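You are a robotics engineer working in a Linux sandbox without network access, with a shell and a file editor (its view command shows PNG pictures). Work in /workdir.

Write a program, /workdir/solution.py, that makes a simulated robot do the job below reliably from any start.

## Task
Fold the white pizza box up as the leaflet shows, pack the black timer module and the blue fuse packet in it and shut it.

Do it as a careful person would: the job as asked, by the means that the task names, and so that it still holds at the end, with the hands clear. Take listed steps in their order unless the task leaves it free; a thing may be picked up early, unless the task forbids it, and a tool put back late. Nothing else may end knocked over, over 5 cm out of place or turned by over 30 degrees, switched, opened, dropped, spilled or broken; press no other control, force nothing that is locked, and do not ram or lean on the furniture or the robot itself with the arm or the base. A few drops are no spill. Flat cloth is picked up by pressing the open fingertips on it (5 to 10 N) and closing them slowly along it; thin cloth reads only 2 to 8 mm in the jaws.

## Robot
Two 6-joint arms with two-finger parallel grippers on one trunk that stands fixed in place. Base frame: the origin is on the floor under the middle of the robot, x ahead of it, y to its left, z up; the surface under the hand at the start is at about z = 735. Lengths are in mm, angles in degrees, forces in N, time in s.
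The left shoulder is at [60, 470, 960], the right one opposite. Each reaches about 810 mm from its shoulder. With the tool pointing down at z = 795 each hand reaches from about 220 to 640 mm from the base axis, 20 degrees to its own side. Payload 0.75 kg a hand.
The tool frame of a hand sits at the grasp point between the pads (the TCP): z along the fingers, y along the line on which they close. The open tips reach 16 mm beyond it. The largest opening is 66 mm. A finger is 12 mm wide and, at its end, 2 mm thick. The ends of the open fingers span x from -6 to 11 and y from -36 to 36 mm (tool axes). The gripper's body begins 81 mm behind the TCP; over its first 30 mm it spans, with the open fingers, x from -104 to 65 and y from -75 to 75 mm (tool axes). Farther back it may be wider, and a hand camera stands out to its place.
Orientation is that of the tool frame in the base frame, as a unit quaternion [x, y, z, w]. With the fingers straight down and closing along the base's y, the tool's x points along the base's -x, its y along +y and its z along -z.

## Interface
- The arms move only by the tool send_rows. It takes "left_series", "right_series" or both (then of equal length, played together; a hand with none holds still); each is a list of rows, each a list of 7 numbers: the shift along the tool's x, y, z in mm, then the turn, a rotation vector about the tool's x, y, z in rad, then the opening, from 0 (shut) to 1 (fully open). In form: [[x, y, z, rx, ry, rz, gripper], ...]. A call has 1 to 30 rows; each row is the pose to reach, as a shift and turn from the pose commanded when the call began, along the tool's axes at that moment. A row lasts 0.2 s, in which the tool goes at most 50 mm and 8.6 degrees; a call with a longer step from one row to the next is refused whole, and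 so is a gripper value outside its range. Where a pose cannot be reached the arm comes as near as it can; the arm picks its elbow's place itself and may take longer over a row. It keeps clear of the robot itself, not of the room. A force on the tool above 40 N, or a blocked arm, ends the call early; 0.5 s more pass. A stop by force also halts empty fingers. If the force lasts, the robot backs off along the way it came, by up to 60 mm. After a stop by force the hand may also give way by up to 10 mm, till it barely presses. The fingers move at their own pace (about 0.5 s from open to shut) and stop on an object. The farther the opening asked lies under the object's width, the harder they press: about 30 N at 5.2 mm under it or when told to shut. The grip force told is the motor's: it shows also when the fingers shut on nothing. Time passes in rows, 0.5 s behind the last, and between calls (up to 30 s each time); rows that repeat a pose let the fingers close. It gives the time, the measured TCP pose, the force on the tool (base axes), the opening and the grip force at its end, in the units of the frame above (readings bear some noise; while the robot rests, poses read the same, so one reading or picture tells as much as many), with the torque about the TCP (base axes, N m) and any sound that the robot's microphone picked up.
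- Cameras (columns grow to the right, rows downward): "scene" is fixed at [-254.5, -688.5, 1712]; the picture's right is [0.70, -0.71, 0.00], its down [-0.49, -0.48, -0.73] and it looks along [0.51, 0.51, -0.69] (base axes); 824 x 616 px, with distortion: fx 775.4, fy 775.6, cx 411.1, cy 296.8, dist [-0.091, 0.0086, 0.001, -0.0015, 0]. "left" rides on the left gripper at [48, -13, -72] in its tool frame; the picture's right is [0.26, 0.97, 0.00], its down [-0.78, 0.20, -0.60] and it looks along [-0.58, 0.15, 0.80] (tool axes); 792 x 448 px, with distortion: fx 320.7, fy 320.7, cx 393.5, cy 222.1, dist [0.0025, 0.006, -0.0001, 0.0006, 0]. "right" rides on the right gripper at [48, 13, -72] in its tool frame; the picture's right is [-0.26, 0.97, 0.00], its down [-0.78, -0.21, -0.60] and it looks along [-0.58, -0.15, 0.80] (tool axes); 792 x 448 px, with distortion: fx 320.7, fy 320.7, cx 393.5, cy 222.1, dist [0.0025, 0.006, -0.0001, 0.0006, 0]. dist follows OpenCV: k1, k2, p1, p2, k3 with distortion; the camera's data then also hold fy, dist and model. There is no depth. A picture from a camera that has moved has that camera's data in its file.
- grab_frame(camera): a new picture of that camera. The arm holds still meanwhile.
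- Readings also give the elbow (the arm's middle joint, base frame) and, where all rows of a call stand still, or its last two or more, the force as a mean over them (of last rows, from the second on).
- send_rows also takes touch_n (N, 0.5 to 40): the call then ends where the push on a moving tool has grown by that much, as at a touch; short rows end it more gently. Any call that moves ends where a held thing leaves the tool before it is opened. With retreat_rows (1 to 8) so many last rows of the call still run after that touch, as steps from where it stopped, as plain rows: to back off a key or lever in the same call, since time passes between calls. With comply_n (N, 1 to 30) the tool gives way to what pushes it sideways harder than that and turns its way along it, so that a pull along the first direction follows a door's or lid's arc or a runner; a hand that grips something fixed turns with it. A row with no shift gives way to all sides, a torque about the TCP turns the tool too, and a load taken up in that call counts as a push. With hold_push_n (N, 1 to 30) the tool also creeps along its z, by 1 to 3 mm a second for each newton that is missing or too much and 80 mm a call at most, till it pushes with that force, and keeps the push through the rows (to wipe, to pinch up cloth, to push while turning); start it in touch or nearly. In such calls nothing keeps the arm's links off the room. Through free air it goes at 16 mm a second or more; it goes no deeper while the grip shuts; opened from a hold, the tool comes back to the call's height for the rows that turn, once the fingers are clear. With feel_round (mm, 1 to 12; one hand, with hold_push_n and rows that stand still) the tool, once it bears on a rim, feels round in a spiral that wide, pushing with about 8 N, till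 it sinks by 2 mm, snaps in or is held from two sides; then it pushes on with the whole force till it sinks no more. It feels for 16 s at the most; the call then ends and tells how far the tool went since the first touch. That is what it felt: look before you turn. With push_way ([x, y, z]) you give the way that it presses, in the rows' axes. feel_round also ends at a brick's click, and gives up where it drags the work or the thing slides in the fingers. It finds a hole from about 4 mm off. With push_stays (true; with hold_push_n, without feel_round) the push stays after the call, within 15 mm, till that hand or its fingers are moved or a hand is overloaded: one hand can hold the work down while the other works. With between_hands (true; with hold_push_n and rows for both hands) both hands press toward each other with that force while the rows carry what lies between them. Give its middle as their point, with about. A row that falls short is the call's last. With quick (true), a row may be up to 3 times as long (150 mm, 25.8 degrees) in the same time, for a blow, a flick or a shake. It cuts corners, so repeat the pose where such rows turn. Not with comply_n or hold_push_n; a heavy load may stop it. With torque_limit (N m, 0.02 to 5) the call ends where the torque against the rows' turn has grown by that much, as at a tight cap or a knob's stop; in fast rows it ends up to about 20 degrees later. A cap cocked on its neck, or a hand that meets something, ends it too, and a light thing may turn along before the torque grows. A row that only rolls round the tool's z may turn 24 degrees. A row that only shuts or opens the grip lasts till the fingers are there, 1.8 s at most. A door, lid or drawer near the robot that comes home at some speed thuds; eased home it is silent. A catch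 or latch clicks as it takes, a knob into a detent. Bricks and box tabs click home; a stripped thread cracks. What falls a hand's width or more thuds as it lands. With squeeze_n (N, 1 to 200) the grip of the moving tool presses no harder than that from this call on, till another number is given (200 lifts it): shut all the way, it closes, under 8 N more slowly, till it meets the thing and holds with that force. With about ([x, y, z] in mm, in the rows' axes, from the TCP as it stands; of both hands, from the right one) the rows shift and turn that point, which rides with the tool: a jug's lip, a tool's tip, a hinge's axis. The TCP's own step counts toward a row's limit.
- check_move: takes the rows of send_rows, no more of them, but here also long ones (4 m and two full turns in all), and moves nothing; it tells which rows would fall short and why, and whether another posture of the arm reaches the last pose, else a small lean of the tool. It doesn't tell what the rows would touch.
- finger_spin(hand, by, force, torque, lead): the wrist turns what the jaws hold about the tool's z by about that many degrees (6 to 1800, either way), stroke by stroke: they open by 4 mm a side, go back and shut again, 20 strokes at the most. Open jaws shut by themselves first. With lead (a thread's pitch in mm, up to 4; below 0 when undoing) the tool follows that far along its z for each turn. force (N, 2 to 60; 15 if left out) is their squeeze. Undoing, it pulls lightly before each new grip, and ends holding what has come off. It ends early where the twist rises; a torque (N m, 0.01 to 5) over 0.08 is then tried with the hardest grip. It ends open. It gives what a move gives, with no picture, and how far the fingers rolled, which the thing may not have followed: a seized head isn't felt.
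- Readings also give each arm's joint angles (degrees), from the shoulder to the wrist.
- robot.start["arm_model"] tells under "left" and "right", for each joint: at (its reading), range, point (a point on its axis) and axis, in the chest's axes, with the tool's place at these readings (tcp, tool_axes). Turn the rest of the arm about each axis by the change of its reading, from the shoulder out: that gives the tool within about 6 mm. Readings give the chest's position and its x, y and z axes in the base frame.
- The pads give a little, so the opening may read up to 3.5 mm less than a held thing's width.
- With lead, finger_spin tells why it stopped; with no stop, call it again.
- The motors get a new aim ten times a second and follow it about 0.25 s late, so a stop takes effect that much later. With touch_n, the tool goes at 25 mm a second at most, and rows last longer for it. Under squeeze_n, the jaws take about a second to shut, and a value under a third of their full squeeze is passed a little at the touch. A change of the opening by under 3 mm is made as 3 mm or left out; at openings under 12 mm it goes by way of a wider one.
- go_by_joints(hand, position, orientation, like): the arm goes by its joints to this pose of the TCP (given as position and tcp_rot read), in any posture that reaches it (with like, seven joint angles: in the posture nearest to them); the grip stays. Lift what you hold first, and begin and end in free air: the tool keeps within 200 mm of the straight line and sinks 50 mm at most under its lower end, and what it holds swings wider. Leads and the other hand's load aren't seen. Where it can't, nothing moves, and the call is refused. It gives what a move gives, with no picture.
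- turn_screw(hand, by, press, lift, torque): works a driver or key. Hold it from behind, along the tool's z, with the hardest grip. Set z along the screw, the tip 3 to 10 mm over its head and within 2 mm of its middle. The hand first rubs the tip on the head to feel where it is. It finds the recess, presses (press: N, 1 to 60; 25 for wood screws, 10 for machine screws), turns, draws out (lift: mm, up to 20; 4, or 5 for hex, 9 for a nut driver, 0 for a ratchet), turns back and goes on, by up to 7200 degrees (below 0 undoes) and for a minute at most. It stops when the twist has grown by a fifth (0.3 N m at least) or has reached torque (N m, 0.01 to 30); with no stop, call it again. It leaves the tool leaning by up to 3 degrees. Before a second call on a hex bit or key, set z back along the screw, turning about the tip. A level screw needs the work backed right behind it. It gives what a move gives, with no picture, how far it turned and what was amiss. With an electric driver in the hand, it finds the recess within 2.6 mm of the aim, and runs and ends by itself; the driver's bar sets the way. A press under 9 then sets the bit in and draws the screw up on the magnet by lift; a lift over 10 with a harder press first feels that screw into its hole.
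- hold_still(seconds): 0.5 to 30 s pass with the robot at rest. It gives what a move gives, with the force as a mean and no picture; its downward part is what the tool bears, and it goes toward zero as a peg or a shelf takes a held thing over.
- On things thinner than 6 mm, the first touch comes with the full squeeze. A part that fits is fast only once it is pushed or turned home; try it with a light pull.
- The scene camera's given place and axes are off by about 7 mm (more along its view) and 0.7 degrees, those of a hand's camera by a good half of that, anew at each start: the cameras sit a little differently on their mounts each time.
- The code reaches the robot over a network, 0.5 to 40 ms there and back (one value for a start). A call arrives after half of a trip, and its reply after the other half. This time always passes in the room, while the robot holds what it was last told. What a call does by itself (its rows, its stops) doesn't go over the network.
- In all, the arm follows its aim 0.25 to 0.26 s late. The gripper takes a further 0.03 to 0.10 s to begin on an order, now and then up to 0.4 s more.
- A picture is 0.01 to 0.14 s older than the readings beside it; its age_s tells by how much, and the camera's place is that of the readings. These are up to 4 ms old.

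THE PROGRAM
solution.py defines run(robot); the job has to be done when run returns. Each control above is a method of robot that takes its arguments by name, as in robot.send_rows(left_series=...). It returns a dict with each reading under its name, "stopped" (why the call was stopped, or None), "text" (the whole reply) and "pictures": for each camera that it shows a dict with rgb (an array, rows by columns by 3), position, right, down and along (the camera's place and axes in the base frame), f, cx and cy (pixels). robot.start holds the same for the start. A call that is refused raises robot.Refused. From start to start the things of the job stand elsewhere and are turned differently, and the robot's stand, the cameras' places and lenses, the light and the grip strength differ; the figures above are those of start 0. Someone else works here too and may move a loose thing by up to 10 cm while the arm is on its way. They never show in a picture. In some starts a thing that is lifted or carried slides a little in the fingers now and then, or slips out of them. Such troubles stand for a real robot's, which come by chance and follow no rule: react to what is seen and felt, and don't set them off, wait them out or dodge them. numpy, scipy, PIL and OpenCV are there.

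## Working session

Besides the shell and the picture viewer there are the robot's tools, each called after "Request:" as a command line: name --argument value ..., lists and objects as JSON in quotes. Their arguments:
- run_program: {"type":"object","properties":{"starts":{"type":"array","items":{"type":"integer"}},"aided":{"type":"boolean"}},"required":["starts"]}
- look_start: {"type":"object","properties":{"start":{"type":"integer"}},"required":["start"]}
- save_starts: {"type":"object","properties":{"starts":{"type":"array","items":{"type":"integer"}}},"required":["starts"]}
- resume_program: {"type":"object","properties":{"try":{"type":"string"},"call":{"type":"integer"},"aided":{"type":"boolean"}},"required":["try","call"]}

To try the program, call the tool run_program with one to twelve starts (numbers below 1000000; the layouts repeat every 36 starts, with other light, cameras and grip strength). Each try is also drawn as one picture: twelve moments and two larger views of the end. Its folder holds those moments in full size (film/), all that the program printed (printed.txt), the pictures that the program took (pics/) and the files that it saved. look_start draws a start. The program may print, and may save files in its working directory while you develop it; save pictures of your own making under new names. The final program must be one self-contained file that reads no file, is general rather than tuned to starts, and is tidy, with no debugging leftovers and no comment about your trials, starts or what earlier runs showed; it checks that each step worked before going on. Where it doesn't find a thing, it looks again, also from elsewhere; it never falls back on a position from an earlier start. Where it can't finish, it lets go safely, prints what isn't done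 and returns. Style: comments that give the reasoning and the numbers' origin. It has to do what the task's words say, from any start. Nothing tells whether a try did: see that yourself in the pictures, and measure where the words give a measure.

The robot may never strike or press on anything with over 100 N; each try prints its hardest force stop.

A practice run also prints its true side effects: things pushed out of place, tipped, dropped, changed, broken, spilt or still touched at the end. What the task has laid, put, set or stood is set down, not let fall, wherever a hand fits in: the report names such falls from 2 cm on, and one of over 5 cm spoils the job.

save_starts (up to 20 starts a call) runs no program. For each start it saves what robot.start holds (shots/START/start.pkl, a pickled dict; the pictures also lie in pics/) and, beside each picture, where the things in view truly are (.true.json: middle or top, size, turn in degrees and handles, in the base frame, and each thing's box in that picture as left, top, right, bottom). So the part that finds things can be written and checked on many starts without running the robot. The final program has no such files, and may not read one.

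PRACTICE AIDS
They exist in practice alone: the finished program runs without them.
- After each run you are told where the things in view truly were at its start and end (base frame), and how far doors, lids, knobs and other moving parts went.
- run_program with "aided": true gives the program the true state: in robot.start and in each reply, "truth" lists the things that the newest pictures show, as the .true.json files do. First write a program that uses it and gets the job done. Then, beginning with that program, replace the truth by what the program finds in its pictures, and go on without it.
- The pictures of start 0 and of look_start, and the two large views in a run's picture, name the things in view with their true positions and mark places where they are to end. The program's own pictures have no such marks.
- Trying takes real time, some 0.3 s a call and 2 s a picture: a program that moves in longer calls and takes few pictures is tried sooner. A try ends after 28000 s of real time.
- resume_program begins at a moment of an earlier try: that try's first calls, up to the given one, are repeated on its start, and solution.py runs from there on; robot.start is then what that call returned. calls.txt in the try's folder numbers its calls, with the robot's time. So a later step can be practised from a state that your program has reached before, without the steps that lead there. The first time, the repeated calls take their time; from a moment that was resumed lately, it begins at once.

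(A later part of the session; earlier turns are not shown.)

Request:
run_program --starts '[380,383,400,403,407,410,414,417,421,424,428,431]'

```text
start 380: the program ran to its end; ended at 1264 s after 546 calls; force stops 0; side effects: none; picture: runs/076_start380/film.png
truly, at the start (base frame, mm): white pizza box middle [474.0, -34.0, 736.0], turned 16.0 degrees; black timer module middle [369.0, -241.0, 752.0], turned 18.0 degrees; white pizza box inside top [473.0, -32.0, 738.0], turned 16.0 degrees; blue fuse packet middle [394.0, -317.0, 752.0], turned 18.0 degrees; white pizza box left back ear middle [343.0, 16.0, 736.0], turned to 0.0 degrees (shut 90.0, open 0.0); white pizza box left lid wing middle [331.0, 97.0, 736.0], turned to 0.0 degrees (shut 90.0, open 0.0); white pizza box left side middle [365.0, -64.0, 736.0], turned to 0.0 degrees (shut 90.0, open 0.0); white pizza box back wall middle [451.0, 47.0, 736.0], turned to -0.0 degrees (shut 90.0, open 0.0); white pizza box lid middle [430.0, 122.0, 736.0], turned to -0.0 degrees (shut 90.0, open 0.0); small goods board middle [383.0, -284.0, 739.0], turned 18.0 degrees; white pizza box left front ear middle [388.0, -146.0, 736.0], turned to -0.0 degrees (shut 90.0, open 0.0); white pizza box lid flap middle [411.0, 193.0, 736.0], turned to 0.0 degrees (shut 90.0, open 0.0); white pizza box front wall middle [496.0, -114.0, 736.0], turned to -0.0 degrees (shut 90.0, open 0.0); white pizza box right back ear middle [560.0, 76.0, 736.0], turned to 0.0 degrees (shut 90.0, open 0.0); white pizza box wall top middle [503.0, -138.0, 736.0], turned to -0.0 degrees (shut 90.0, open 0.0); white pizza box right lid wing middle [529.0, 152.0, 736.0], turned to 0.0 degrees (shut 90.0,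 open 0.0)
truly, at the end (base frame, mm): white pizza box middle [362.0, -53.0, 736.0], turned -1.0 degrees; white pizza box inside top [362.0, -51.0, 738.0], turned -1.0 degrees; white pizza box wall top middle [361.0, -111.0, 780.0], turned to 82.4 degrees (shut 90.0, open 0.0); white pizza box lid middle [362.0, -46.0, 776.0], turned to 96.0 degrees (shut 90.0, open 0.0); white pizza box inner wall middle [361.0, -107.0, 759.0], turned to 96.5 degrees (shut 90.0, open 0.0); white pizza box front wall middle [361.0, -114.0, 758.0], turned to 89.4 degrees (shut 90.0, open 0.0); white pizza box lid flap middle [361.0, -103.0, 756.0], turned to 83.5 degrees (shut 90.0, open 0.0); white pizza box left lid wing middle [277.0, -46.0, 760.0], turned to 98.3 degrees (shut 90.0, open 0.0); white pizza box left side middle [271.0, -52.0, 758.0], turned to 91.4 degrees (shut 90.0, open 0.0); white pizza box left back ear middle [296.0, 7.0, 757.0], turned to 89.4 degrees (shut 90.0, open 0.0); white pizza box back wall middle [363.0, 10.0, 758.0], turned to 87.3 degrees (shut 90.0, open 0.0); white pizza box right lid wing middle [446.0, -48.0, 761.0], turned to 99.2 degrees (shut 90.0, open 0.0); white pizza box right side middle [454.0, -54.0, 758.0], turned to 89.7 degrees (shut 90.0, open 0.0); small goods board middle [377.0, -290.0, 739.0], turned 21.0 degrees
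truly, parts that move: white pizza box left back ear turns from 90 (shut) to 0 (open) degrees: 0 at the start, -10 to 152.5 on the way, 89.4 at the end; white pizza box left lid wing turns from 90 (shut) to 0 (open) degrees: 0 at the start, 0 to 169 on the way, 98.3 at the end; white pizza box left side turns from 90 (shut) to 0 (open) degrees: 0 at the start, 0 to 138.8 on the way, 91.4 at the end; white pizza box back wall turns from 90 (shut) to 0 (open) degrees: -0 at the start, -5.8 to 90.6 on the way, 87.3 at the end; white pizza box lid turns from 90 (shut) to 0 (open) degrees: -0 at the start, -0 to 96 on the way, 96 at the end; white pizza box left front ear turns from 90 (shut) to 0 (open) degrees: -0 at the start, -10 to 145.8 on the way, 89.6 at the end; white pizza box lid flap turns from 90 (shut) to 0 (open) degrees: 0 at the start, 0 to 99.8 on the way, 83.5 at the end; white pizza box front wall turns from 90 (shut) to 0 (open) degrees: -0 at the start, -0.1 to 91.4 on the way, 89.4 at the end
Next: lift side-
Next: lift side+
Next: fold side-
Next: fold side+
Next: ear front ear+
Next: ear front ear-
Next: ear back ear-
Next: ear back ear+
Next: tip front
Next: roll front
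Next: tip flap
Next: fold flap
Next: tip wing-
Next: tip wing+
Next: fold wing+
Next: fold wing-
Next: raise back
Next: pack timer module
Next: pack fuse packet
Next: shut lid
The box is folded, packed and shut.

start 383: the program ran to its end; ended at 1273 s after 569 calls; force stops 0; side effects: none; picture: runs/076_start383/film.png
truly, at the start (base frame, mm): white pizza box middle [312.0, 29.0, 736.0], turned -6.0 degrees; black timer module middle [283.0, -278.0, 752.0], turned 109.0 degrees; white pizza box inside top [312.0, 31.0, 738.0], turned -6.0 degrees; blue fuse packet middle [359.0, -251.0, 752.0], turned 109.0 degrees; small goods board middle [326.0, -263.0, 739.0], turned 109.0 degrees; white pizza box inner wall middle [298.0, -103.0, 736.0], turned to 0.0 degrees (shut 90.0, open 0.0); white pizza box front wall middle [303.0, -54.0, 736.0], turned to -0.0 degrees (shut 90.0, open 0.0); white pizza box wall top middle [301.0, -79.0, 736.0], turned to -0.0 degrees (shut 90.0, open 0.0); white pizza box left side middle [199.0, 40.0, 736.0], turned to -0.0 degrees (shut 90.0, open 0.0); white pizza box back wall middle [320.0, 112.0, 736.0], turned to -0.0 degrees (shut 90.0, open 0.0); white pizza box left front ear middle [191.0, -45.0, 736.0], turned to -0.0 degrees (shut 90.0, open 0.0); white pizza box right front ear middle [416.0, -68.0, 736.0], turned to -0.0 degrees (shut 90.0, open 0.0); white pizza box right side middle [424.0, 17.0, 736.0], turned to 0.0 degrees (shut 90.0, open 0.0); white pizza box left back ear middle [208.0, 122.0, 736.0], turned to 0.0 degrees (shut 90.0, open 0.0); white pizza box right back ear middle [433.0, 100.0, 736.0], turned to 0.0 degrees (shut 90.0, open 0.0); yellow towel middle [559.0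, -387.0, 759.0], its own corners [[577.0, -303.0, 738.0], [633.0, -393.0, 740.0], [591.0, -537.0, 748.0], [582.0, -322.0, 775.0]], 24% lying open
truly, at the end (base frame, mm): white pizza box middle [397.0, -42.0, 736.0], turned 29.0 degrees; white pizza box inside top [396.0, -41.0, 738.0], turned 29.0 degrees; white pizza box wall top middle [425.0, -94.0, 780.0], turned to 90.2 degrees (shut 90.0, open 0.0); white pizza box left front ear middle [368.0, -124.0, 758.0], turned to 89.5 degrees (shut 90.0, open 0.0); white pizza box left lid wing middle [320.0, -78.0, 761.0], turned to 98.7 degrees (shut 90.0, open 0.0); white pizza box left side middle [316.0, -86.0, 758.0], turned to 89.8 degrees (shut 90.0, open 0.0); white pizza box lid middle [393.0, -36.0, 777.0], turned to 95.4 degrees (shut 90.0, open 0.0); white pizza box inner wall middle [423.0, -90.0, 758.0], turned to 88.9 degrees (shut 90.0, open 0.0); white pizza box front wall middle [426.0, -96.0, 758.0], turned to 89.3 degrees (shut 90.0, open 0.0); white pizza box lid flap middle [421.0, -86.0, 757.0], turned to 84.1 degrees (shut 90.0, open 0.0); white pizza box left back ear middle [310.0, -23.0, 758.0], turned to 89.3 degrees (shut 90.0, open 0.0); white pizza box back wall middle [367.0, 13.0, 758.0], turned to 87.3 degrees (shut 90.0, open 0.0); white pizza box right front ear middle [481.0, -63.0, 758.0], turned to 89.5 degrees (shut 90.0, open 0.0); small goods board middle [326.0, -263.0, 739.0], turned 109.0 degrees; white pizza box right lid wing middle [470.0, 4.0, 761.0], turned to 92.2 degrees (shut 90.0, open 0.0); white pizza box right side middle [477.0, 2.0, 758.0], turned to 90.0 degrees (shut 90.0, open 0.0)
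truly, parts that move: white pizza box inner wall turns from 90 (shut) to 0 (open) degrees: 0 at the start, 0 to 110.5 on the way, 88.9 at the end; white pizza box front wall turns from 90 (shut) to 0 (open) degrees: -0 at the start, -0.1 to 91.3 on the way, 89.3 at the end; white pizza box wall top turns from 90 (shut) to 0 (open) degrees: -0 at the start, -0 to 90.3 on the way, 90.2 at the end; white pizza box left side turns from 90 (shut) to 0 (open) degrees: -0 at the start, -0 to 144.8 on the way, 89.8 at the end; white pizza box back wall turns from 90 (shut) to 0 (open) degrees: -0 at the start, -2.2 to 90.6 on the way, 87.3 at the end; white pizza box left front ear turns from 90 (shut) to 0 (open) degrees: -0 at the start, -24.5 to 145.8 on the way, 89.5 at the end; white pizza box right front ear turns from 90 (shut) to 0 (open) degrees: -0 at the start, -10.5 to 146 on the way, 89.5 at the end; white pizza box right side turns from 90 (shut) to 0 (open) degrees: 0 at the start, 0 to 139 on the way, 90 at the end
Next: lift side-
Next: lift side+
Next: fold side-
Next: fold side+
Next: ear front ear+
Next: ear front ear-
Next: ear back ear-
Next: ear back ear+
Next: tip front
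Next: roll front
Next: tip flap
Next: fold flap
Next: tip wing-
Next: tip wing+
Next: fold wing+
Next: fold wing-
Next: raise back
Next: pack timer module
That went wrong: the timer module is no longer where it was
Next: pack timer module
Next: pack fuse packet
Next: shut lid
The box is folded, packed and shut.

start 400: the program ran to its end; ended at 1217 s after 510 calls; force stops 0; side effects: none; picture: runs/076_start400/film.png
truly, at the start (base frame, mm): white pizza box middle [447.0, 57.0, 736.0], turned 179.0 degrees; black timer module middle [353.0, -288.0, 752.0], turned 92.0 degrees; white pizza box inside top [447.0, 55.0, 738.0], turned 179.0 degrees; blue fuse packet middle [433.0, -285.0, 752.0], turned 92.0 degrees; small goods board middle [398.0, -286.0, 739.0], turned 92.0 degrees; yellow towel middle [609.0, -437.0, 759.0], its own corners [[627.0, -353.0, 738.0], [683.0, -443.0, 740.0], [641.0, -587.0, 748.0], [632.0, -372.0, 775.0]], 24% lying open; white pizza box lid flap middle [444.0, -178.0, 736.0], turned to 0.0 degrees (shut 90.0, open 0.0); white pizza box right side middle [334.0, 58.0, 736.0], turned to 0.0 degrees (shut 90.0, open 0.0); white pizza box right back ear middle [333.0, -24.0, 736.0], turned to 0.0 degrees (shut 90.0, open 0.0); white pizza box right front ear middle [336.0, 144.0, 736.0], turned to -0.0 degrees (shut 90.0, open 0.0); white pizza box right lid wing middle [342.0, -105.0, 736.0], turned to 0.0 degrees (shut 90.0, open 0.0); white pizza box back wall middle [446.0, -27.0, 736.0], turned to -0.0 degrees (shut 90.0, open 0.0); white pizza box lid middle [445.0, -105.0, 736.0], turned to -0.0 degrees (shut 90.0, open 0.0); white pizza box left lid wing middle [547.0, -109.0, 736.0], turned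 to 0.0 degrees (shut 90.0, open 0.0); white pizza box front wall middle [449.0, 140.0, 736.0], turned to -0.0 degrees (shut 90.0, open 0.0); white pizza box wall top middle [449.0, 165.0, 736.0], turned to -0.0 degrees (shut 90.0, open 0.0)
truly, at the end (base frame, mm): white pizza box inside top [356.0, -58.0, 738.0], turned 19.0 degrees; white pizza box wall top middle [376.0, -115.0, 780.0], turned to 81.4 degrees (shut 90.0, open 0.0); white pizza box lid middle [354.0, -53.0, 776.0], turned to 95.9 degrees (shut 90.0, open 0.0); white pizza box inner wall middle [374.0, -111.0, 759.0], turned to 97.6 degrees (shut 90.0, open 0.0); white pizza box front wall middle [377.0, -118.0, 758.0], turned to 89.4 degrees (shut 90.0, open 0.0); white pizza box lid flap middle [373.0, -107.0, 756.0], turned to 83.6 degrees (shut 90.0, open 0.0); white pizza box left lid wing middle [274.0, -83.0, 760.0], turned to 95.9 degrees (shut 90.0, open 0.0); white pizza box left side middle [270.0, -90.0, 758.0], turned to 89.8 degrees (shut 90.0, open 0.0); white pizza box back wall middle [336.0, -1.0, 758.0], turned to 87.3 degrees (shut 90.0, open 0.0); white pizza box right lid wing middle [435.0, -27.0, 760.0], turned to 96.5 degrees (shut 90.0, open 0.0); white pizza box right side middle [443.0, -30.0, 758.0], turned to 89.8 degrees (shut 90.0, open 0.0); small goods board middle [398.0, -286.0, 739.0], turned 92.0 degrees; yellow towel middle [609.0, -437.0, 759.0], its own corners [[627.0, -353.0, 738.0], [683.0, -443.0, 740.0], [641.0, -587.0, 748.0], [632.0, -372.0, 775.0]], 24% lying open
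truly, parts that move: white pizza box lid flap turns from 90 (shut) to 0 (open) degrees: 0 at the start, 0 to 108.4 on the way, 83.6 at the end; white pizza box right side turns from 90 (shut) to 0 (open) degrees: 0 at the start, 0 to 137 on the way, 89.8 at the end; white pizza box right back ear turns from 90 (shut) to 0 (open) degrees: 0 at the start, -6.5 to 153.5 on the way, 89.4 at the end; white pizza box right front ear turns from 90 (shut) to 0 (open) degrees: -0 at the start, -6.5 to 145.1 on the way, 89.5 at the end; white pizza box right lid wing turns from 90 (shut) to 0 (open) degrees: 0 at the start, 0 to 163.5 on the way, 96.5 at the end; white pizza box back wall turns from 90 (shut) to 0 (open) degrees: -0 at the start, -2.6 to 90.6 on the way, 87.3 at the end; white pizza box lid turns from 90 (shut) to 0 (open) degrees: -0 at the start, -0.1 to 95.9 on the way, 95.9 at the end; white pizza box left lid wing turns from 90 (shut) to 0 (open) degrees: 0 at the start, 0 to 163 on the way, 95.9 at the end
Next: lift side+
Next: lift side-
Next: fold side+
Next: fold side-
Next: ear front ear-
Next: ear front ear+
Next: ear back ear+
Next: ear back ear-
Next: tip front
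Next: roll front
Next: tip flap
Next: fold flap
Next: tip wing+
Next: tip wing-
Next: fold wing-
Next: fold wing+
Next: raise back
Next: pack timer module
That went wrong: the timer module is no longer where it was
Next: pack timer module
Next: pack fuse packet
Next: shut lid
The box is folded, packed and shut.

start 403: the program ran to its end; ended at 1231 s after 529 calls; force stops 0; side effects: none; picture: runs/076_start403/film.png
truly, at the start (base frame, mm): white pizza box middle [406.0, 50.0, 736.0], turned 15.0 degrees; black timer module middle [494.0, -220.0, 752.0], turned -84.0 degrees; white pizza box inside top [405.0, 52.0, 738.0], turned 15.0 degrees; blue fuse packet middle [414.0, -229.0, 752.0], turned -84.0 degrees; small goods board middle [449.0, -225.0, 739.0], turned -84.0 degrees; yellow towel middle [609.0, -437.0, 759.0], its own corners [[627.0, -353.0, 738.0], [683.0, -443.0, 740.0], [641.0, -587.0, 748.0], [632.0, -372.0, 775.0]], 24% lying open; white pizza box left back ear middle [275.0, 101.0, 736.0], turned to 0.0 degrees (shut 90.0, open 0.0); white pizza box inner wall middle [440.0, -78.0, 736.0], turned to 0.0 degrees (shut 90.0, open 0.0); white pizza box left side middle [296.0, 21.0, 736.0], turned to 0.0 degrees (shut 90.0, open 0.0); white pizza box left lid wing middle [265.0, 182.0, 736.0], turned to 0.0 degrees (shut 90.0, open 0.0); white pizza box back wall middle [384.0, 131.0, 736.0], turned to -0.0 degrees (shut 90.0, open 0.0); white pizza box wall top middle [433.0, -55.0, 736.0], turned to -0.0 degrees (shut 90.0, open 0.0); white pizza box left front ear middle [318.0, -61.0, 736.0], turned to -0.0 degrees (shut 90.0, open 0.0); white pizza box lid middle [365.0, 206.0, 736.0], turned to -0.0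 degrees (shut 90.0, open 0.0); white pizza box front wall middle [427.0, -30.0, 736.0], turned to -0.0 degrees (shut 90.0, open 0.0); white pizza box lid flap middle [346.0, 277.0, 736.0], turned to 0.0 degrees (shut 90.0, open 0.0)
truly, at the end (base frame, mm): white pizza box middle [367.0, -14.0, 736.0], turned 0.0 degrees; white pizza box inside top [367.0, -12.0, 738.0], turned 0.0 degrees; white pizza box wall top middle [366.0, -73.0, 780.0], turned to 81.9 degrees (shut 90.0, open 0.0); white pizza box front wall middle [366.0, -76.0, 758.0], turned to 89.4 degrees (shut 90.0, open 0.0); white pizza box inner wall middle [366.0, -69.0, 759.0], turned to 97.1 degrees (shut 90.0, open 0.0); white pizza box back wall middle [367.0, 48.0, 758.0], turned to 87.4 degrees (shut 90.0, open 0.0); white pizza box lid flap middle [366.0, -64.0, 756.0], turned to 83.5 degrees (shut 90.0, open 0.0); white pizza box lid middle [367.0, -7.0, 776.0], turned to 96.0 degrees (shut 90.0, open 0.0); white pizza box left lid wing middle [282.0, -9.0, 761.0], turned to 100.2 degrees (shut 90.0, open 0.0); white pizza box left side middle [276.0, -14.0, 758.0], turned to 91.2 degrees (shut 90.0, open 0.0); white pizza box right lid wing middle [452.0, -9.0, 760.0], turned to 96.6 degrees (shut 90.0, open 0.0); white pizza box right side middle [458.0, -14.0, 758.0], turned to 89.8 degrees (shut 90.0, open 0.0); small goods board middle [449.0, -225.0, 739.0], turned -84.0 degrees; box leaflet middle [755.0, 100.0, 868.0], turned -97.0 degrees
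truly, parts that move: white pizza box left back ear turns from 90 (shut) to 0 (open) degrees: 0 at the start, -18.5 to 152.6 on the way, 89.4 at the end; white pizza box inner wall turns from 90 (shut) to 0 (open) degrees: 0 at the start, 0 to 119.1 on the way, 97.1 at the end; white pizza box left side turns from 90 (shut) to 0 (open) degrees: 0 at the start, 0 to 142.6 on the way, 91.2 at the end; white pizza box left lid wing turns from 90 (shut) to 0 (open) degrees: 0 at the start, 0 to 171.5 on the way, 100.2 at the end; white pizza box back wall turns from 90 (shut) to 0 (open) degrees: -0 at the start, -1.6 to 90.6 on the way, 87.4 at the end; white pizza box wall top turns from 90 (shut) to 0 (open) degrees: -0 at the start, -0.1 to 82.1 on the way, 81.9 at the end; white pizza box left front ear turns from 90 (shut) to 0 (open) degrees: -0 at the start, -18.6 to 146.3 on the way, 89.6 at the end; white pizza box lid turns from 90 (shut) to 0 (open) degrees: -0 at the start, -0 to 96 on the way, 96 at the end
Next: lift side-
Next: lift side+
Next: fold side-
Next: fold side+
Next: ear front ear+
Next: ear front ear-
Next: ear back ear-
Next: ear back ear+
Next: tip front
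Next: roll front
Next: tip flap
Next: fold flap
Next: tip wing-
Next: tip wing+
Next: fold wing+
Next: fold wing-
Next: fold wing-
Next: raise back
Next: pack timer module
Next: pack fuse packet
Next: shut lid
The box is folded, packed and shut.

start 407: the program ran to its end; ended at 1450 s after 641 calls; force stops 0; side effects: none; picture: runs/076_start407/film.png
truly, at the start (base frame, mm): white pizza box middle [392.0, 81.0, 736.0], turned -24.0 degrees; black timer module middle [382.0, -258.0, 752.0], turned 34.0 degrees; white pizza box inside top [393.0, 83.0, 738.0], turned -24.0 degrees; blue fuse packet middle [427.0, -324.0, 752.0], turned 34.0 degrees; white pizza box left front ear middle [254.0, 50.0, 736.0], turned to -0.0 degrees (shut 90.0, open 0.0); small goods board middle [407.0, -295.0, 739.0], turned 34.0 degrees; white pizza box left side middle [289.0, 128.0, 736.0], turned to 0.0 degrees (shut 90.0, open 0.0); white pizza box front wall middle [358.0, 5.0, 736.0], turned to -0.0 degrees (shut 90.0, open 0.0); white pizza box wall top middle [348.0, -18.0, 736.0], turned to -0.0 degrees (shut 90.0, open 0.0); white pizza box inner wall middle [338.0, -40.0, 736.0], turned to 0.0 degrees (shut 90.0, open 0.0); white pizza box left back ear middle [323.0, 203.0, 736.0], turned to 0.0 degrees (shut 90.0, open 0.0); white pizza box back wall middle [426.0, 157.0, 736.0], turned to -0.0 degrees (shut 90.0, open 0.0); white pizza box right front ear middle [460.0, -43.0, 736.0], turned to -0.0 degrees (shut 90.0, open 0.0); white pizza box right side middle [495.0, 35.0, 736.0], turned to 0.0 degrees (shut 90.0, open 0.0); white pizza box left lid wing middle [366.0, 273.0, 736.0], turned to 0.0 degrees (shut 90.0, open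 0.0); white pizza box lid middle [458.0, 228.0, 736.0], turned to -0.0 degrees (shut 90.0, open 0.0)
truly, at the end (base frame, mm): white pizza box inside top [349.0, 48.0, 738.0], turned 161.0 degrees; white pizza box wall top middle [368.0, 105.0, 780.0], turned to 85.4 degrees (shut 90.0, open 0.0); white pizza box lid middle [347.0, 43.0, 776.0], turned to 96.0 degrees (shut 90.0, open 0.0); white pizza box inner wall middle [367.0, 101.0, 759.0], turned to 93.6 degrees (shut 90.0, open 0.0); white pizza box front wall middle [369.0, 108.0, 758.0], turned to 89.3 degrees (shut 90.0, open 0.0); white pizza box lid flap middle [365.0, 97.0, 756.0], turned to 83.5 degrees (shut 90.0, open 0.0); white pizza box right lid wing middle [266.0, 72.0, 760.0], turned to 95.0 degrees (shut 90.0, open 0.0); white pizza box right side middle [262.0, 79.0, 758.0], turned to 89.7 degrees (shut 90.0, open 0.0); white pizza box left lid wing middle [428.0, 17.0, 760.0], turned to 96.9 degrees (shut 90.0, open 0.0); white pizza box left side middle [436.0, 20.0, 758.0], turned to 89.7 degrees (shut 90.0, open 0.0); white pizza box back wall middle [329.0, -10.0, 758.0], turned to 87.4 degrees (shut 90.0, open 0.0); white pizza box right back ear middle [267.0, 16.0, 758.0], turned to 89.6 degrees (shut 90.0, open 0.0); small goods board middle [408.0, -295.0, 739.0], turned 34.0 degrees
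truly, parts that move: white pizza box left front ear turns from 90 (shut) to 0 (open) degrees: -0 at the start, -20.6 to 146.6 on the way, 89.5 at the end; white pizza box left side turns from 90 (shut) to 0 (open) degrees: 0 at the start, 0 to 143.3 on the way, 89.7 at the end; white pizza box front wall turns from 90 (shut) to 0 (open) degrees: -0 at the start, -0.1 to 91.3 on the way, 89.3 at the end; white pizza box wall top turns from 90 (shut) to 0 (open) degrees: -0 at the start, -0 to 85.5 on the way, 85.4 at the end; white pizza box inner wall turns from 90 (shut) to 0 (open) degrees: 0 at the start, 0 to 110.3 on the way, 93.6 at the end; white pizza box left back ear turns from 90 (shut) to 0 (open) degrees: 0 at the start, -20.6 to 152.5 on the way, 89.6 at the end; white pizza box back wall turns from 90 (shut) to 0 (open) degrees: -0 at the start, -1.6 to 90.7 on the way, 87.4 at the end; white pizza box right front ear turns from 90 (shut) to 0 (open) degrees: -0 at the start, -11.7 to 145.9 on the way, 89.5 at the end
Next: lift side-
Next: lift side+
Next: fold side-
Next: fold side+
Next: ear front ear+
Next: ear front ear-
Next: ear back ear-
Next: ear back ear+
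Next: tip front
Next: roll front
Next: tip flap
Next: fold flap
Next: tip wing-
Next: tip wing+
Next: fold wing+
Next: fold wing-
Next: raise back
Next: pack timer module
Next: pack fuse packet
That went wrong: stopped in row 16 (right hand): the held thing left the tool; the commanded pose is now the measured one
Next: pack fuse packet
That went wrong: something is in the way of the fingers
Next: pack fuse packet
Next: raise back
Next: shut lid
The box is folded, packed and shut.

start 410: the program ran to its end; ended at 1198 s after 528 calls; force stops 0; side effects: none; picture: runs/076_start410/film.png
truly, at the start (base frame, mm): white pizza box middle [445.0, 81.0, 736.0], turned 12.0 degrees; black timer module middle [373.0, -335.0, 752.0], turned 169.0 degrees; white pizza box inside top [444.0, 82.0, 738.0], turned 12.0 degrees; blue fuse packet middle [387.0, -257.0, 752.0], turned 169.0 degrees; small goods board middle [381.0, -291.0, 739.0], turned 169.0 degrees; yellow towel middle [609.0, -437.0, 759.0], its own corners [[627.0, -353.0, 738.0], [683.0, -443.0, 740.0], [641.0, -587.0, 748.0], [632.0, -372.0, 775.0]], 24% lying open; white pizza box left side middle [334.0, 58.0, 736.0], turned to 0.0 degrees (shut 90.0, open 0.0); white pizza box left back ear middle [317.0, 139.0, 736.0], turned to 0.0 degrees (shut 90.0, open 0.0); white pizza box left front ear middle [351.0, -26.0, 736.0], turned to -0.0 degrees (shut 90.0, open 0.0); white pizza box left lid wing middle [310.0, 220.0, 736.0], turned to 0.0 degrees (shut 90.0, open 0.0); white pizza box back wall middle [428.0, 162.0, 736.0], turned to -0.0 degrees (shut 90.0, open 0.0); white pizza box front wall middle [461.0, -1.0, 736.0], turned to -0.0 degrees (shut 90.0,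 open 0.0); white pizza box wall top middle [467.0, -25.0, 736.0], turned to -0.0 degrees (shut 90.0, open 0.0); white pizza box inner wall middle [472.0, -49.0, 736.0], turned to 0.0 degrees (shut 90.0, open 0.0); white pizza box lid middle [412.0, 239.0, 736.0], turned to -0.0 degrees (shut 90.0, open 0.0); white pizza box right side middle [555.0, 104.0, 736.0], turned to 0.0 degrees (shut 90.0, open 0.0)
truly, at the end (base frame, mm): white pizza box middle [361.0, -59.0, 736.0], turned 0.0 degrees; white pizza box inside top [361.0, -58.0, 738.0], turned 0.0 degrees; white pizza box wall top middle [361.0, -118.0, 780.0], turned to 82.0 degrees (shut 90.0, open 0.0); white pizza box left front ear middle [297.0, -118.0, 758.0], turned to 89.6 degrees (shut 90.0, open 0.0); white pizza box lid middle [361.0, -52.0, 776.0], turned to 95.9 degrees (shut 90.0, open 0.0); white pizza box inner wall middle [361.0, -114.0, 759.0], turned to 97.0 degrees (shut 90.0, open 0.0); white pizza box front wall middle [361.0, -121.0, 758.0], turned to 89.4 degrees (shut 90.0, open 0.0); white pizza box lid flap middle [361.0, -110.0, 756.0], turned to 83.6 degrees (shut 90.0, open 0.0); white pizza box left lid wing middle [275.0, -54.0, 760.0], turned to 92.7 degrees (shut 90.0, open 0.0); white pizza box left side middle [270.0, -59.0, 758.0], turned to 90.4 degrees (shut 90.0, open 0.0); white pizza box left back ear middle [294.0, -1.0, 758.0], turned to 89.6 degrees (shut 90.0, open 0.0); white pizza box back wall middle [361.0, 3.0, 758.0], turned to 87.4 degrees (shut 90.0, open 0.0); white pizza box right side middle [453.0, -59.0, 758.0], turned to 89.8 degrees (shut 90.0, open 0.0); small goods board middle [381.0, -291.0, 739.0], turned 169.0 degrees
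truly, parts that move: white pizza box left side turns from 90 (shut) to 0 (open) degrees: 0 at the start, 0 to 137.8 on the way, 90.4 at the end; white pizza box left back ear turns from 90 (shut) to 0 (open) degrees: 0 at the start, -7.8 to 152.7 on the way, 89.6 at the end; white pizza box left front ear turns from 90 (shut) to 0 (open) degrees: -0 at the start, -7.8 to 145.9 on the way, 89.6 at the end; white pizza box left lid wing turns from 90 (shut) to 0 (open) degrees: 0 at the start, 0 to 158.8 on the way, 92.7 at the end; white pizza box back wall turns from 90 (shut) to 0 (open) degrees: -0 at the start, -1.4 to 90.6 on the way, 87.4 at the end; white pizza box front wall turns from 90 (shut) to 0 (open) degrees: -0 at the start, -0.1 to 91.6 on the way, 89.4 at the end; white pizza box wall top turns from 90 (shut) to 0 (open) degrees: -0 at the start, -0.1 to 82.1 on the way, 82 at the end; white pizza box inner wall turns from 90 (shut) to 0 (open) degrees: 0 at the start, -0.2 to 109.9 on the way, 97 at the end
Next: lift side-
Next: lift side+
Next: fold side-
Next: fold side+
Next: ear front ear+
Next: ear front ear-
Next: ear back ear-
Next: ear back ear+
Next: tip front
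Next: roll front
Next: tip flap
Next: fold flap
Next: tip wing-
Next: tip wing+
Next: fold wing+
Next: fold wing-
Next: raise back
Next: pack timer module
Next: pack fuse packet
Next: shut lid
The box is folded, packed and shut.

start 414: the program ran to its end; ended at 1323 s after 576 calls; force stops 0; side effects: none; picture: runs/076_start414/film.png
truly, at the start (base frame, mm): white pizza box middle [337.0, 38.0, 736.0], turned -23.0 degrees; black timer module middle [378.0, -262.0, 752.0], turned -33.0 degrees; white pizza box inside top [338.0, 40.0, 738.0], turned -23.0 degrees; blue fuse packet middle [334.0, -329.0, 752.0], turned -33.0 degrees; small goods board middle [353.0, -299.0, 739.0], turned -33.0 degrees; white pizza box left side middle [233.0, 82.0, 736.0], turned to 0.0 degrees (shut 90.0, open 0.0); white pizza box front wall middle [305.0, -39.0, 736.0], turned to -0.0 degrees (shut 90.0, open 0.0); white pizza box left front ear middle [200.0, 3.0, 736.0], turned to -0.0 degrees (shut 90.0, open 0.0); white pizza box back wall middle [369.0, 115.0, 736.0], turned to -0.0 degrees (shut 90.0, open 0.0); white pizza box wall top middle [296.0, -62.0, 736.0], turned to -0.0 degrees (shut 90.0, open 0.0); white pizza box left back ear middle [265.0, 158.0, 736.0], turned to 0.0 degrees (shut 90.0, open 0.0); white pizza box inner wall middle [286.0, -84.0, 736.0], turned to 0.0 degrees (shut 90.0, open 0.0); white pizza box right side middle [442.0, -6.0, 736.0], turned to 0.0 degrees (shut 90.0, open 0.0); yellow towel middle [559.0, -437.0, 759.0], its own corners [[577.0, -353.0, 738.0], [633.0, -443.0, 740.0], [591.0, -587.0, 748.0], [582.0, -372.0, 775.0]], 24% lying open; white pizza box lid middle [399.0, 187.0, 736.0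], turned to -0.0 degrees (shut 90.0, open 0.0); white pizza box right front ear middle [409.0, -84.0, 736.0], turned to -0.0 degrees (shut 90.0, open 0.0)
truly, at the end (base frame, mm): white pizza box inside top [327.0, 19.0, 738.0], turned 170.0 degrees; white pizza box wall top middle [337.0, 78.0, 780.0], turned to 83.8 degrees (shut 90.0, open 0.0); white pizza box front wall middle [338.0, 82.0, 758.0], turned to 89.3 degrees (shut 90.0, open 0.0); white pizza box inner wall middle [337.0, 75.0, 759.0], turned to 95.2 degrees (shut 90.0, open 0.0); white pizza box lid middle [326.0, 14.0, 776.0], turned to 95.9 degrees (shut 90.0, open 0.0); white pizza box back wall middle [316.0, -41.0, 758.0], turned to 87.4 degrees (shut 90.0, open 0.0); white pizza box lid flap middle [336.0, 70.0, 756.0], turned to 83.6 degrees (shut 90.0, open 0.0); white pizza box right back ear middle [251.0, -25.0, 758.0], turned to 90.0 degrees (shut 90.0, open 0.0); white pizza box right lid wing middle [242.0, 31.0, 760.0], turned to 96.7 degrees (shut 90.0, open 0.0); white pizza box right side middle [237.0, 37.0, 758.0], turned to 90.1 degrees (shut 90.0, open 0.0); white pizza box left lid wing middle [410.0, 1.0, 760.0], turned to 96.4 degrees (shut 90.0, open 0.0); white pizza box left side middle [417.0, 5.0, 758.0], turned to 89.7 degrees (shut 90.0, open 0.0); small goods board middle [353.0, -299.0, 739.0], turned -33.0 degrees
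truly, parts that move: white pizza box left side turns from 90 (shut) to 0 (open) degrees: 0 at the start, 0 to 139.2 on the way, 89.7 at the end; white pizza box front wall turns from 90 (shut) to 0 (open) degrees: -0 at the start, -0.1 to 91.4 on the way, 89.3 at the end; white pizza box left front ear turns from 90 (shut) to 0 (open) degrees: -0 at the start, -1.3 to 146.2 on the way, 89.7 at the end; white pizza box back wall turns from 90 (shut) to 0 (open) degrees: -0 at the start, -5.7 to 90.6 on the way, 87.4 at the end; white pizza box wall top turns from 90 (shut) to 0 (open) degrees: -0 at the start, -0 to 83.9 on the way, 83.8 at the end; white pizza box left back ear turns from 90 (shut) to 0 (open) degrees: 0 at the start, -10.9 to 152.8 on the way, 89.3 at the end; white pizza box inner wall turns from 90 (shut) to 0 (open) degrees: 0 at the start, 0 to 110.7 on the way, 95.2 at the end; white pizza box right side turns from 90 (shut) to 0 (open) degrees: 0 at the start, 0 to 142 on the way, 90.1 at the end
Next: lift side-
Next: lift side+
Next: fold side-
Next: fold side+
Next: ear front ear+
Next: ear front ear-
Next: ear back ear-
Next: ear back ear+
Next: tip front
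That went wrong: stopped in row 9 (right hand): the held thing left the tool; the commanded pose is now the measured one
Next: tip front
Next: roll front
Next: tip flap
That went wrong: stopped in row 5 (left hand): the held thing left the tool; the commanded pose is now the measured one
Next: tip flap
Next: fold flap
Next: tip wing-
Next: tip wing+
Next: fold wing+
Next: fold wing-
Next: raise back
Next: pack timer module
Next: pack fuse packet
Next: shut lid
The box is folded, packed and shut.

start 417: the program ran to its end; ended at 1407 s after 631 calls; force stops 0; side effects: none; picture: runs/076_start417/film.png
truly, at the start (base frame, mm): white pizza box middle [441.0, 102.0, 736.0], turned 33.0 degrees; black timer module middle [383.0, -293.0, 752.0], turned 153.0 degrees; white pizza box inside top [440.0, 103.0, 738.0], turned 33.0 degrees; blue fuse packet middle [420.0, -222.0, 752.0], turned 153.0 degrees; white pizza box back wall middle [395.0, 171.0, 736.0], turned to -0.0 degrees (shut 90.0, open 0.0); small goods board middle [404.0, -253.0, 739.0], turned 153.0 degrees; white pizza box left back ear middle [301.0, 109.0, 736.0], turned to 0.0 degrees (shut 90.0, open 0.0); white pizza box left side middle [346.0, 39.0, 736.0], turned to 0.0 degrees (shut 90.0, open 0.0); white pizza box lid middle [353.0, 236.0, 736.0], turned to -0.0 degrees (shut 90.0, open 0.0); white pizza box front wall middle [487.0, 32.0, 736.0], turned to -0.0 degrees (shut 90.0, open 0.0); white pizza box right back ear middle [490.0, 232.0, 736.0], turned to 0.0 degrees (shut 90.0, open 0.0); white pizza box right side middle [536.0, 164.0, 736.0], turned to 0.0 degrees (shut 90.0, open 0.0); white pizza box left lid wing middle [265.0, 182.0, 736.0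], turned to 0.0 degrees (shut 90.0, open 0.0); white pizza box wall top middle [500.0, 11.0, 736.0], turned to -0.0 degrees (shut 90.0, open 0.0); white pizza box left front ear middle [393.0, -32.0, 736.0], turned to -0.0 degrees (shut 90.0, open 0.0); yellow towel middle [609.0, -387.0, 759.0], its own corners [[627.0, -303.0, 738.0], [683.0, -393.0, 740.0], [641.0, -537.0, 748.0], [632.0, -322.0, 775.0]], 24% lying open
truly, at the end (base frame, mm): white pizza box inside top [371.0, -36.0, 738.0], turned 1.0 degrees; white pizza box wall top middle [372.0, -96.0, 780.0], turned to 82.8 degrees (shut 90.0, open 0.0); white pizza box inner wall middle [372.0, -92.0, 759.0], turned to 96.2 degrees (shut 90.0, open 0.0); white pizza box lid middle [371.0, -30.0, 776.0], turned to 96.0 degrees (shut 90.0, open 0.0); white pizza box front wall middle [372.0, -99.0, 758.0], turned to 89.4 degrees (shut 90.0, open 0.0); white pizza box lid flap middle [372.0, -88.0, 756.0], turned to 83.5 degrees (shut 90.0, open 0.0); white pizza box back wall middle [370.0, 25.0, 758.0], turned to 87.4 degrees (shut 90.0, open 0.0); white pizza box left lid wing middle [287.0, -33.0, 761.0], turned to 100.3 degrees (shut 90.0, open 0.0); white pizza box left side middle [280.0, -38.0, 758.0], turned to 91.4 degrees (shut 90.0, open 0.0); white pizza box right lid wing middle [456.0, -31.0, 760.0], turned to 99.0 degrees (shut 90.0, open 0.0); white pizza box right side middle [463.0, -36.0, 758.0], turned to 90.0 degrees (shut 90.0, open 0.0); small goods board middle [404.0, -253.0, 739.0], turned 153.0 degrees; box leaflet middle [750.0, 147.0, 868.0], turned -94.0 degrees; yellow towel middle [609.0, -387.0, 759.0], its own corners [[627.0, -303.0, 738.0], [683.0, -393.0, 740.0],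 [641.0, -537.0, 748.0], [632.0, -322.0, 775.0]], 24% lying open
truly, parts that move: white pizza box back wall turns from 90 (shut) to 0 (open) degrees: -0 at the start, -1.8 to 90.6 on the way, 87.4 at the end; white pizza box left back ear turns from 90 (shut) to 0 (open) degrees: 0 at the start, -13.5 to 152.1 on the way, 89.4 at the end; white pizza box left side turns from 90 (shut) to 0 (open) degrees: 0 at the start, 0 to 140.7 on the way, 91.4 at the end; white pizza box lid turns from 90 (shut) to 0 (open) degrees: -0 at the start, -0.2 to 96 on the way, 96 at the end; white pizza box front wall turns from 90 (shut) to 0 (open) degrees: -0 at the start, -1.1 to 91.4 on the way, 89.4 at the end; white pizza box right back ear turns from 90 (shut) to 0 (open) degrees: 0 at the start, -11 to 149.4 on the way, 89.4 at the end; white pizza box right side turns from 90 (shut) to 0 (open) degrees: 0 at the start, 0 to 139.4 on the way, 90 at the end; white pizza box left lid wing turns from 90 (shut) to 0 (open) degrees: 0 at the start, 0 to 169.7 on the way, 100.3 at the end
Next: lift side-
Next: lift side+
Next: fold side-
Next: fold side+
Next: ear front ear+
Next: ear front ear-
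Next: ear back ear-
Next: ear back ear+
Next: tip front
Next: roll front
Next: tip flap
Next: fold flap
Next: tip wing-
Next: tip wing+
Next: fold wing+
Next: fold wing-
Next: raise back
Next: pack timer module
Next: pack fuse packet
Next: shut lid
The box is folded, packed and shut.

start 421: the program ran to its end; ended at 1499 s after 678 calls; force stops 0; side effects: none; picture: runs/076_start421/film.png
truly, at the start (base frame, mm): white pizza box middle [427.0, 66.0, 736.0], turned 5.0 degrees; black timer module middle [414.0, -325.0, 752.0], turned 161.0 degrees; white pizza box inside top [427.0, 67.0, 738.0], turned 5.0 degrees; blue fuse packet middle [440.0, -249.0, 752.0], turned 161.0 degrees; white pizza box left side middle [314.0, 56.0, 736.0], turned to 0.0 degrees (shut 90.0, open 0.0); white pizza box left front ear middle [321.0, -29.0, 736.0], turned to -0.0 degrees (shut 90.0, open 0.0); white pizza box front wall middle [434.0, -17.0, 736.0], turned to -0.0 degrees (shut 90.0, open 0.0); white pizza box wall top middle [436.0, -42.0, 736.0], turned to -0.0 degrees (shut 90.0, open 0.0); white pizza box inner wall middle [438.0, -66.0, 736.0], turned to 0.0 degrees (shut 90.0, open 0.0); white pizza box left back ear middle [308.0, 139.0, 736.0], turned to 0.0 degrees (shut 90.0, open 0.0); white pizza box back wall middle [420.0, 149.0, 736.0], turned to -0.0 degrees (shut 90.0, open 0.0); white pizza box right side middle [540.0, 75.0, 736.0], turned to 0.0 degrees (shut 90.0, open 0.0); small goods board middle [429.0, -282.0, 739.0], turned 161.0 degrees; white pizza box right front ear middle [547.0, -10.0, 736.0], turned to -0.0 degrees (shut 90.0, open 0.0); white pizza box left lid wing middle [311.0, 221.0, 736.0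], turned to 0.0 degrees (shut 90.0, open 0.0); white pizza box lid middle [414.0, 226.0, 736.0], turned to -0.0 degrees (shut 90.0, open 0.0)
truly, at the end (base frame, mm): white pizza box inside top [370.0, -32.0, 738.0], turned 0.0 degrees; white pizza box wall top middle [370.0, -92.0, 780.0], turned to 89.5 degrees (shut 90.0, open 0.0); white pizza box front wall middle [370.0, -95.0, 758.0], turned to 89.3 degrees (shut 90.0, open 0.0); white pizza box lid middle [370.0, -27.0, 776.0], turned to 96.0 degrees (shut 90.0, open 0.0); white pizza box inner wall middle [370.0, -88.0, 758.0], turned to 89.5 degrees (shut 90.0, open 0.0); white pizza box lid flap middle [370.0, -84.0, 756.0], turned to 83.4 degrees (shut 90.0, open 0.0); white pizza box back wall middle [370.0, 29.0, 758.0], turned to 87.3 degrees (shut 90.0, open 0.0); white pizza box left lid wing middle [284.0, -29.0, 760.0], turned to 94.0 degrees (shut 90.0, open 0.0); white pizza box left side middle [279.0, -34.0, 758.0], turned to 90.8 degrees (shut 90.0, open 0.0); white pizza box right lid wing middle [456.0, -28.0, 760.0], turned to 95.8 degrees (shut 90.0, open 0.0); white pizza box right side middle [462.0, -33.0, 758.0], turned to 89.9 degrees (shut 90.0, open 0.0); small goods board middle [429.0, -282.0, 739.0], turned 161.0 degrees; box leaflet middle [763.0, -82.0, 868.0], turned -77.0 degrees
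truly, parts that move: white pizza box left side turns from 90 (shut) to 0 (open) degrees: 0 at the start, 0 to 139.8 on the way, 90.8 at the end; white pizza box left front ear turns from 90 (shut) to 0 (open) degrees: -0 at the start, -0.9 to 146.5 on the way, 89.7 at the end; white pizza box front wall turns from 90 (shut) to 0 (open) degrees: -0 at the start, -1.8 to 91.1 on the way, 89.3 at the end; white pizza box wall top turns from 90 (shut) to 0 (open) degrees: -0 at the start, -0.1 to 94.7 on the way, 89.5 at the end; white pizza box inner wall turns from 90 (shut) to 0 (open) degrees: 0 at the start, 0 to 111.4 on the way, 89.5 at the end; white pizza box left back ear turns from 90 (shut) to 0 (open) degrees: 0 at the start, -12.2 to 153.2 on the way, 89.2 at the end; white pizza box back wall turns from 90 (shut) to 0 (open) degrees: -0 at the start, -4 to 90.6 on the way, 87.3 at the end; white pizza box right side turns from 90 (shut) to 0 (open) degrees: 0 at the start, 0 to 139.1 on the way, 89.9 at the end
Next: lift side-
Next: lift side+
Next: fold side-
Next: fold side+
Next: ear front ear+
Next: ear front ear-
Next: ear back ear-
Next: ear back ear+
Next: tip front
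Next: roll front
Next: roll front
Next: tip flap
Next: fold flap
Next: tip wing-
Next: tip wing+
Next: fold wing+
Next: fold wing-
Next: raise back
Next: pack timer module
Next: pack fuse packet
Next: shut lid
The box is folded, packed and shut.

start 424: the program ran to its end; ended at 1399 s after 631 calls; force stops 0; side effects: none; picture: runs/076_start424/film.png
truly, at the start (base frame, mm): white pizza box middle [387.0, 120.0, 736.0], turned 168.0 degrees; black timer module middle [369.0, -216.0, 752.0], turned 6.0 degrees; white pizza box inside top [387.0, 118.0, 738.0], turned 168.0 degrees; blue fuse packet middle [378.0, -296.0, 752.0], turned 6.0 degrees; small goods board middle [374.0, -261.0, 739.0], turned 6.0 degrees; white pizza box right back ear middle [260.0, 62.0, 736.0], turned to 0.0 degrees (shut 90.0, open 0.0); white pizza box right side middle [277.0, 143.0, 736.0], turned to 0.0 degrees (shut 90.0, open 0.0); white pizza box lid flap middle [339.0, -110.0, 736.0], turned to 0.0 degrees (shut 90.0, open 0.0); white pizza box right lid wing middle [253.0, -19.0, 736.0], turned to 0.0 degrees (shut 90.0, open 0.0); white pizza box back wall middle [370.0, 38.0, 736.0], turned to -0.0 degrees (shut 90.0, open 0.0); white pizza box right front ear middle [295.0, 227.0, 736.0], turned to -0.0 degrees (shut 90.0, open 0.0); white pizza box lid middle [354.0, -38.0, 736.0], turned to -0.0 degrees (shut 90.0, open 0.0); white pizza box left lid wing middle [454.0, -62.0, 736.0], turned to 0.0 degrees (shut 90.0, open 0.0); white pizza box front wall middle [405.0, 201.0, 736.0], turned to -0.0 degrees (shut 90.0, open 0.0); white pizza box wall top middle [410.0, 226.0, 736.0], turned to -0.0 degrees (shut 90.0, open 0.0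); white pizza box inner wall middle [415.0, 249.0, 736.0], turned to 0.0 degrees (shut 90.0, open 0.0)
truly, at the end (base frame, mm): white pizza box middle [395.0, -37.0, 736.0], turned 27.0 degrees; white pizza box inside top [395.0, -35.0, 738.0], turned 27.0 degrees; white pizza box wall top middle [422.0, -89.0, 780.0], turned to 80.9 degrees (shut 90.0, open 0.0); white pizza box left front ear middle [365.0, -118.0, 758.0], turned to 89.6 degrees (shut 90.0, open 0.0); white pizza box left lid wing middle [317.0, -71.0, 761.0], turned to 96.8 degrees (shut 90.0, open 0.0); white pizza box left side middle [314.0, -79.0, 758.0], turned to 90.2 degrees (shut 90.0, open 0.0); white pizza box lid middle [392.0, -31.0, 777.0], turned to 95.6 degrees (shut 90.0, open 0.0); white pizza box inner wall middle [420.0, -86.0, 759.0], turned to 98.1 degrees (shut 90.0, open 0.0); white pizza box front wall middle [424.0, -92.0, 758.0], turned to 89.4 degrees (shut 90.0, open 0.0); white pizza box lid flap middle [418.0, -82.0, 757.0], turned to 83.9 degrees (shut 90.0, open 0.0); white pizza box left back ear middle [309.0, -16.0, 758.0], turned to 89.4 degrees (shut 90.0, open 0.0); white pizza box right front ear middle [479.0, -59.0, 758.0], turned to 89.5 degrees (shut 90.0, open 0.0); white pizza box back wall middle [367.0, 19.0, 758.0], turned to 87.3 degrees (shut 90.0, open 0.0); small goods board middle [374.0, -261.0, 739.0], turned 6.0 degrees; white pizza box right lid wing middle [469.0, 7.0, 761.0], turned to 95.1 degrees (shut 90.0, open 0.0); white pizza box right side middle [477.0, 5.0, 758.0], turned to 89.7 degrees (shut 90.0, open 0.0)
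truly, parts that move: white pizza box right back ear turns from 90 (shut) to 0 (open) degrees: 0 at the start, -13 to 151.1 on the way, 89.3 at the end; white pizza box right side turns from 90 (shut) to 0 (open) degrees: 0 at the start, 0 to 140.3 on the way, 89.7 at the end; white pizza box lid flap turns from 90 (shut) to 0 (open) degrees: 0 at the start, 0 to 110 on the way, 83.9 at the end; white pizza box right lid wing turns from 90 (shut) to 0 (open) degrees: 0 at the start, 0 to 161.4 on the way, 95.1 at the end; white pizza box back wall turns from 90 (shut) to 0 (open) degrees: -0 at the start, -0.9 to 90.6 on the way, 87.3 at the end; white pizza box right front ear turns from 90 (shut) to 0 (open) degrees: -0 at the start, -13 to 145.4 on the way, 89.5 at the end; white pizza box lid turns from 90 (shut) to 0 (open) degrees: -0 at the start, -0.1 to 95.6 on the way, 95.6 at the end; white pizza box left lid wing turns from 90 (shut) to 0 (open) degrees: 0 at the start, 0 to 166.6 on the way, 96.8 at the end
Next: lift side+
Next: lift side-
Next: fold side+
Next: fold side-
Next: ear front ear-
Next: ear front ear+
Next: ear back ear+
Next: ear back ear-
Next: tip front
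Next: roll front
Next: tip flap
Next: fold flap
Next: tip wing+
Next: tip wing-
Next: fold wing-
Next: fold wing+
Next: raise back
Next: pack timer module
That went wrong: the timer module is no longer where it was
Next: pack timer module
Next: pack timer module
Next: pack fuse packet
Next: shut lid
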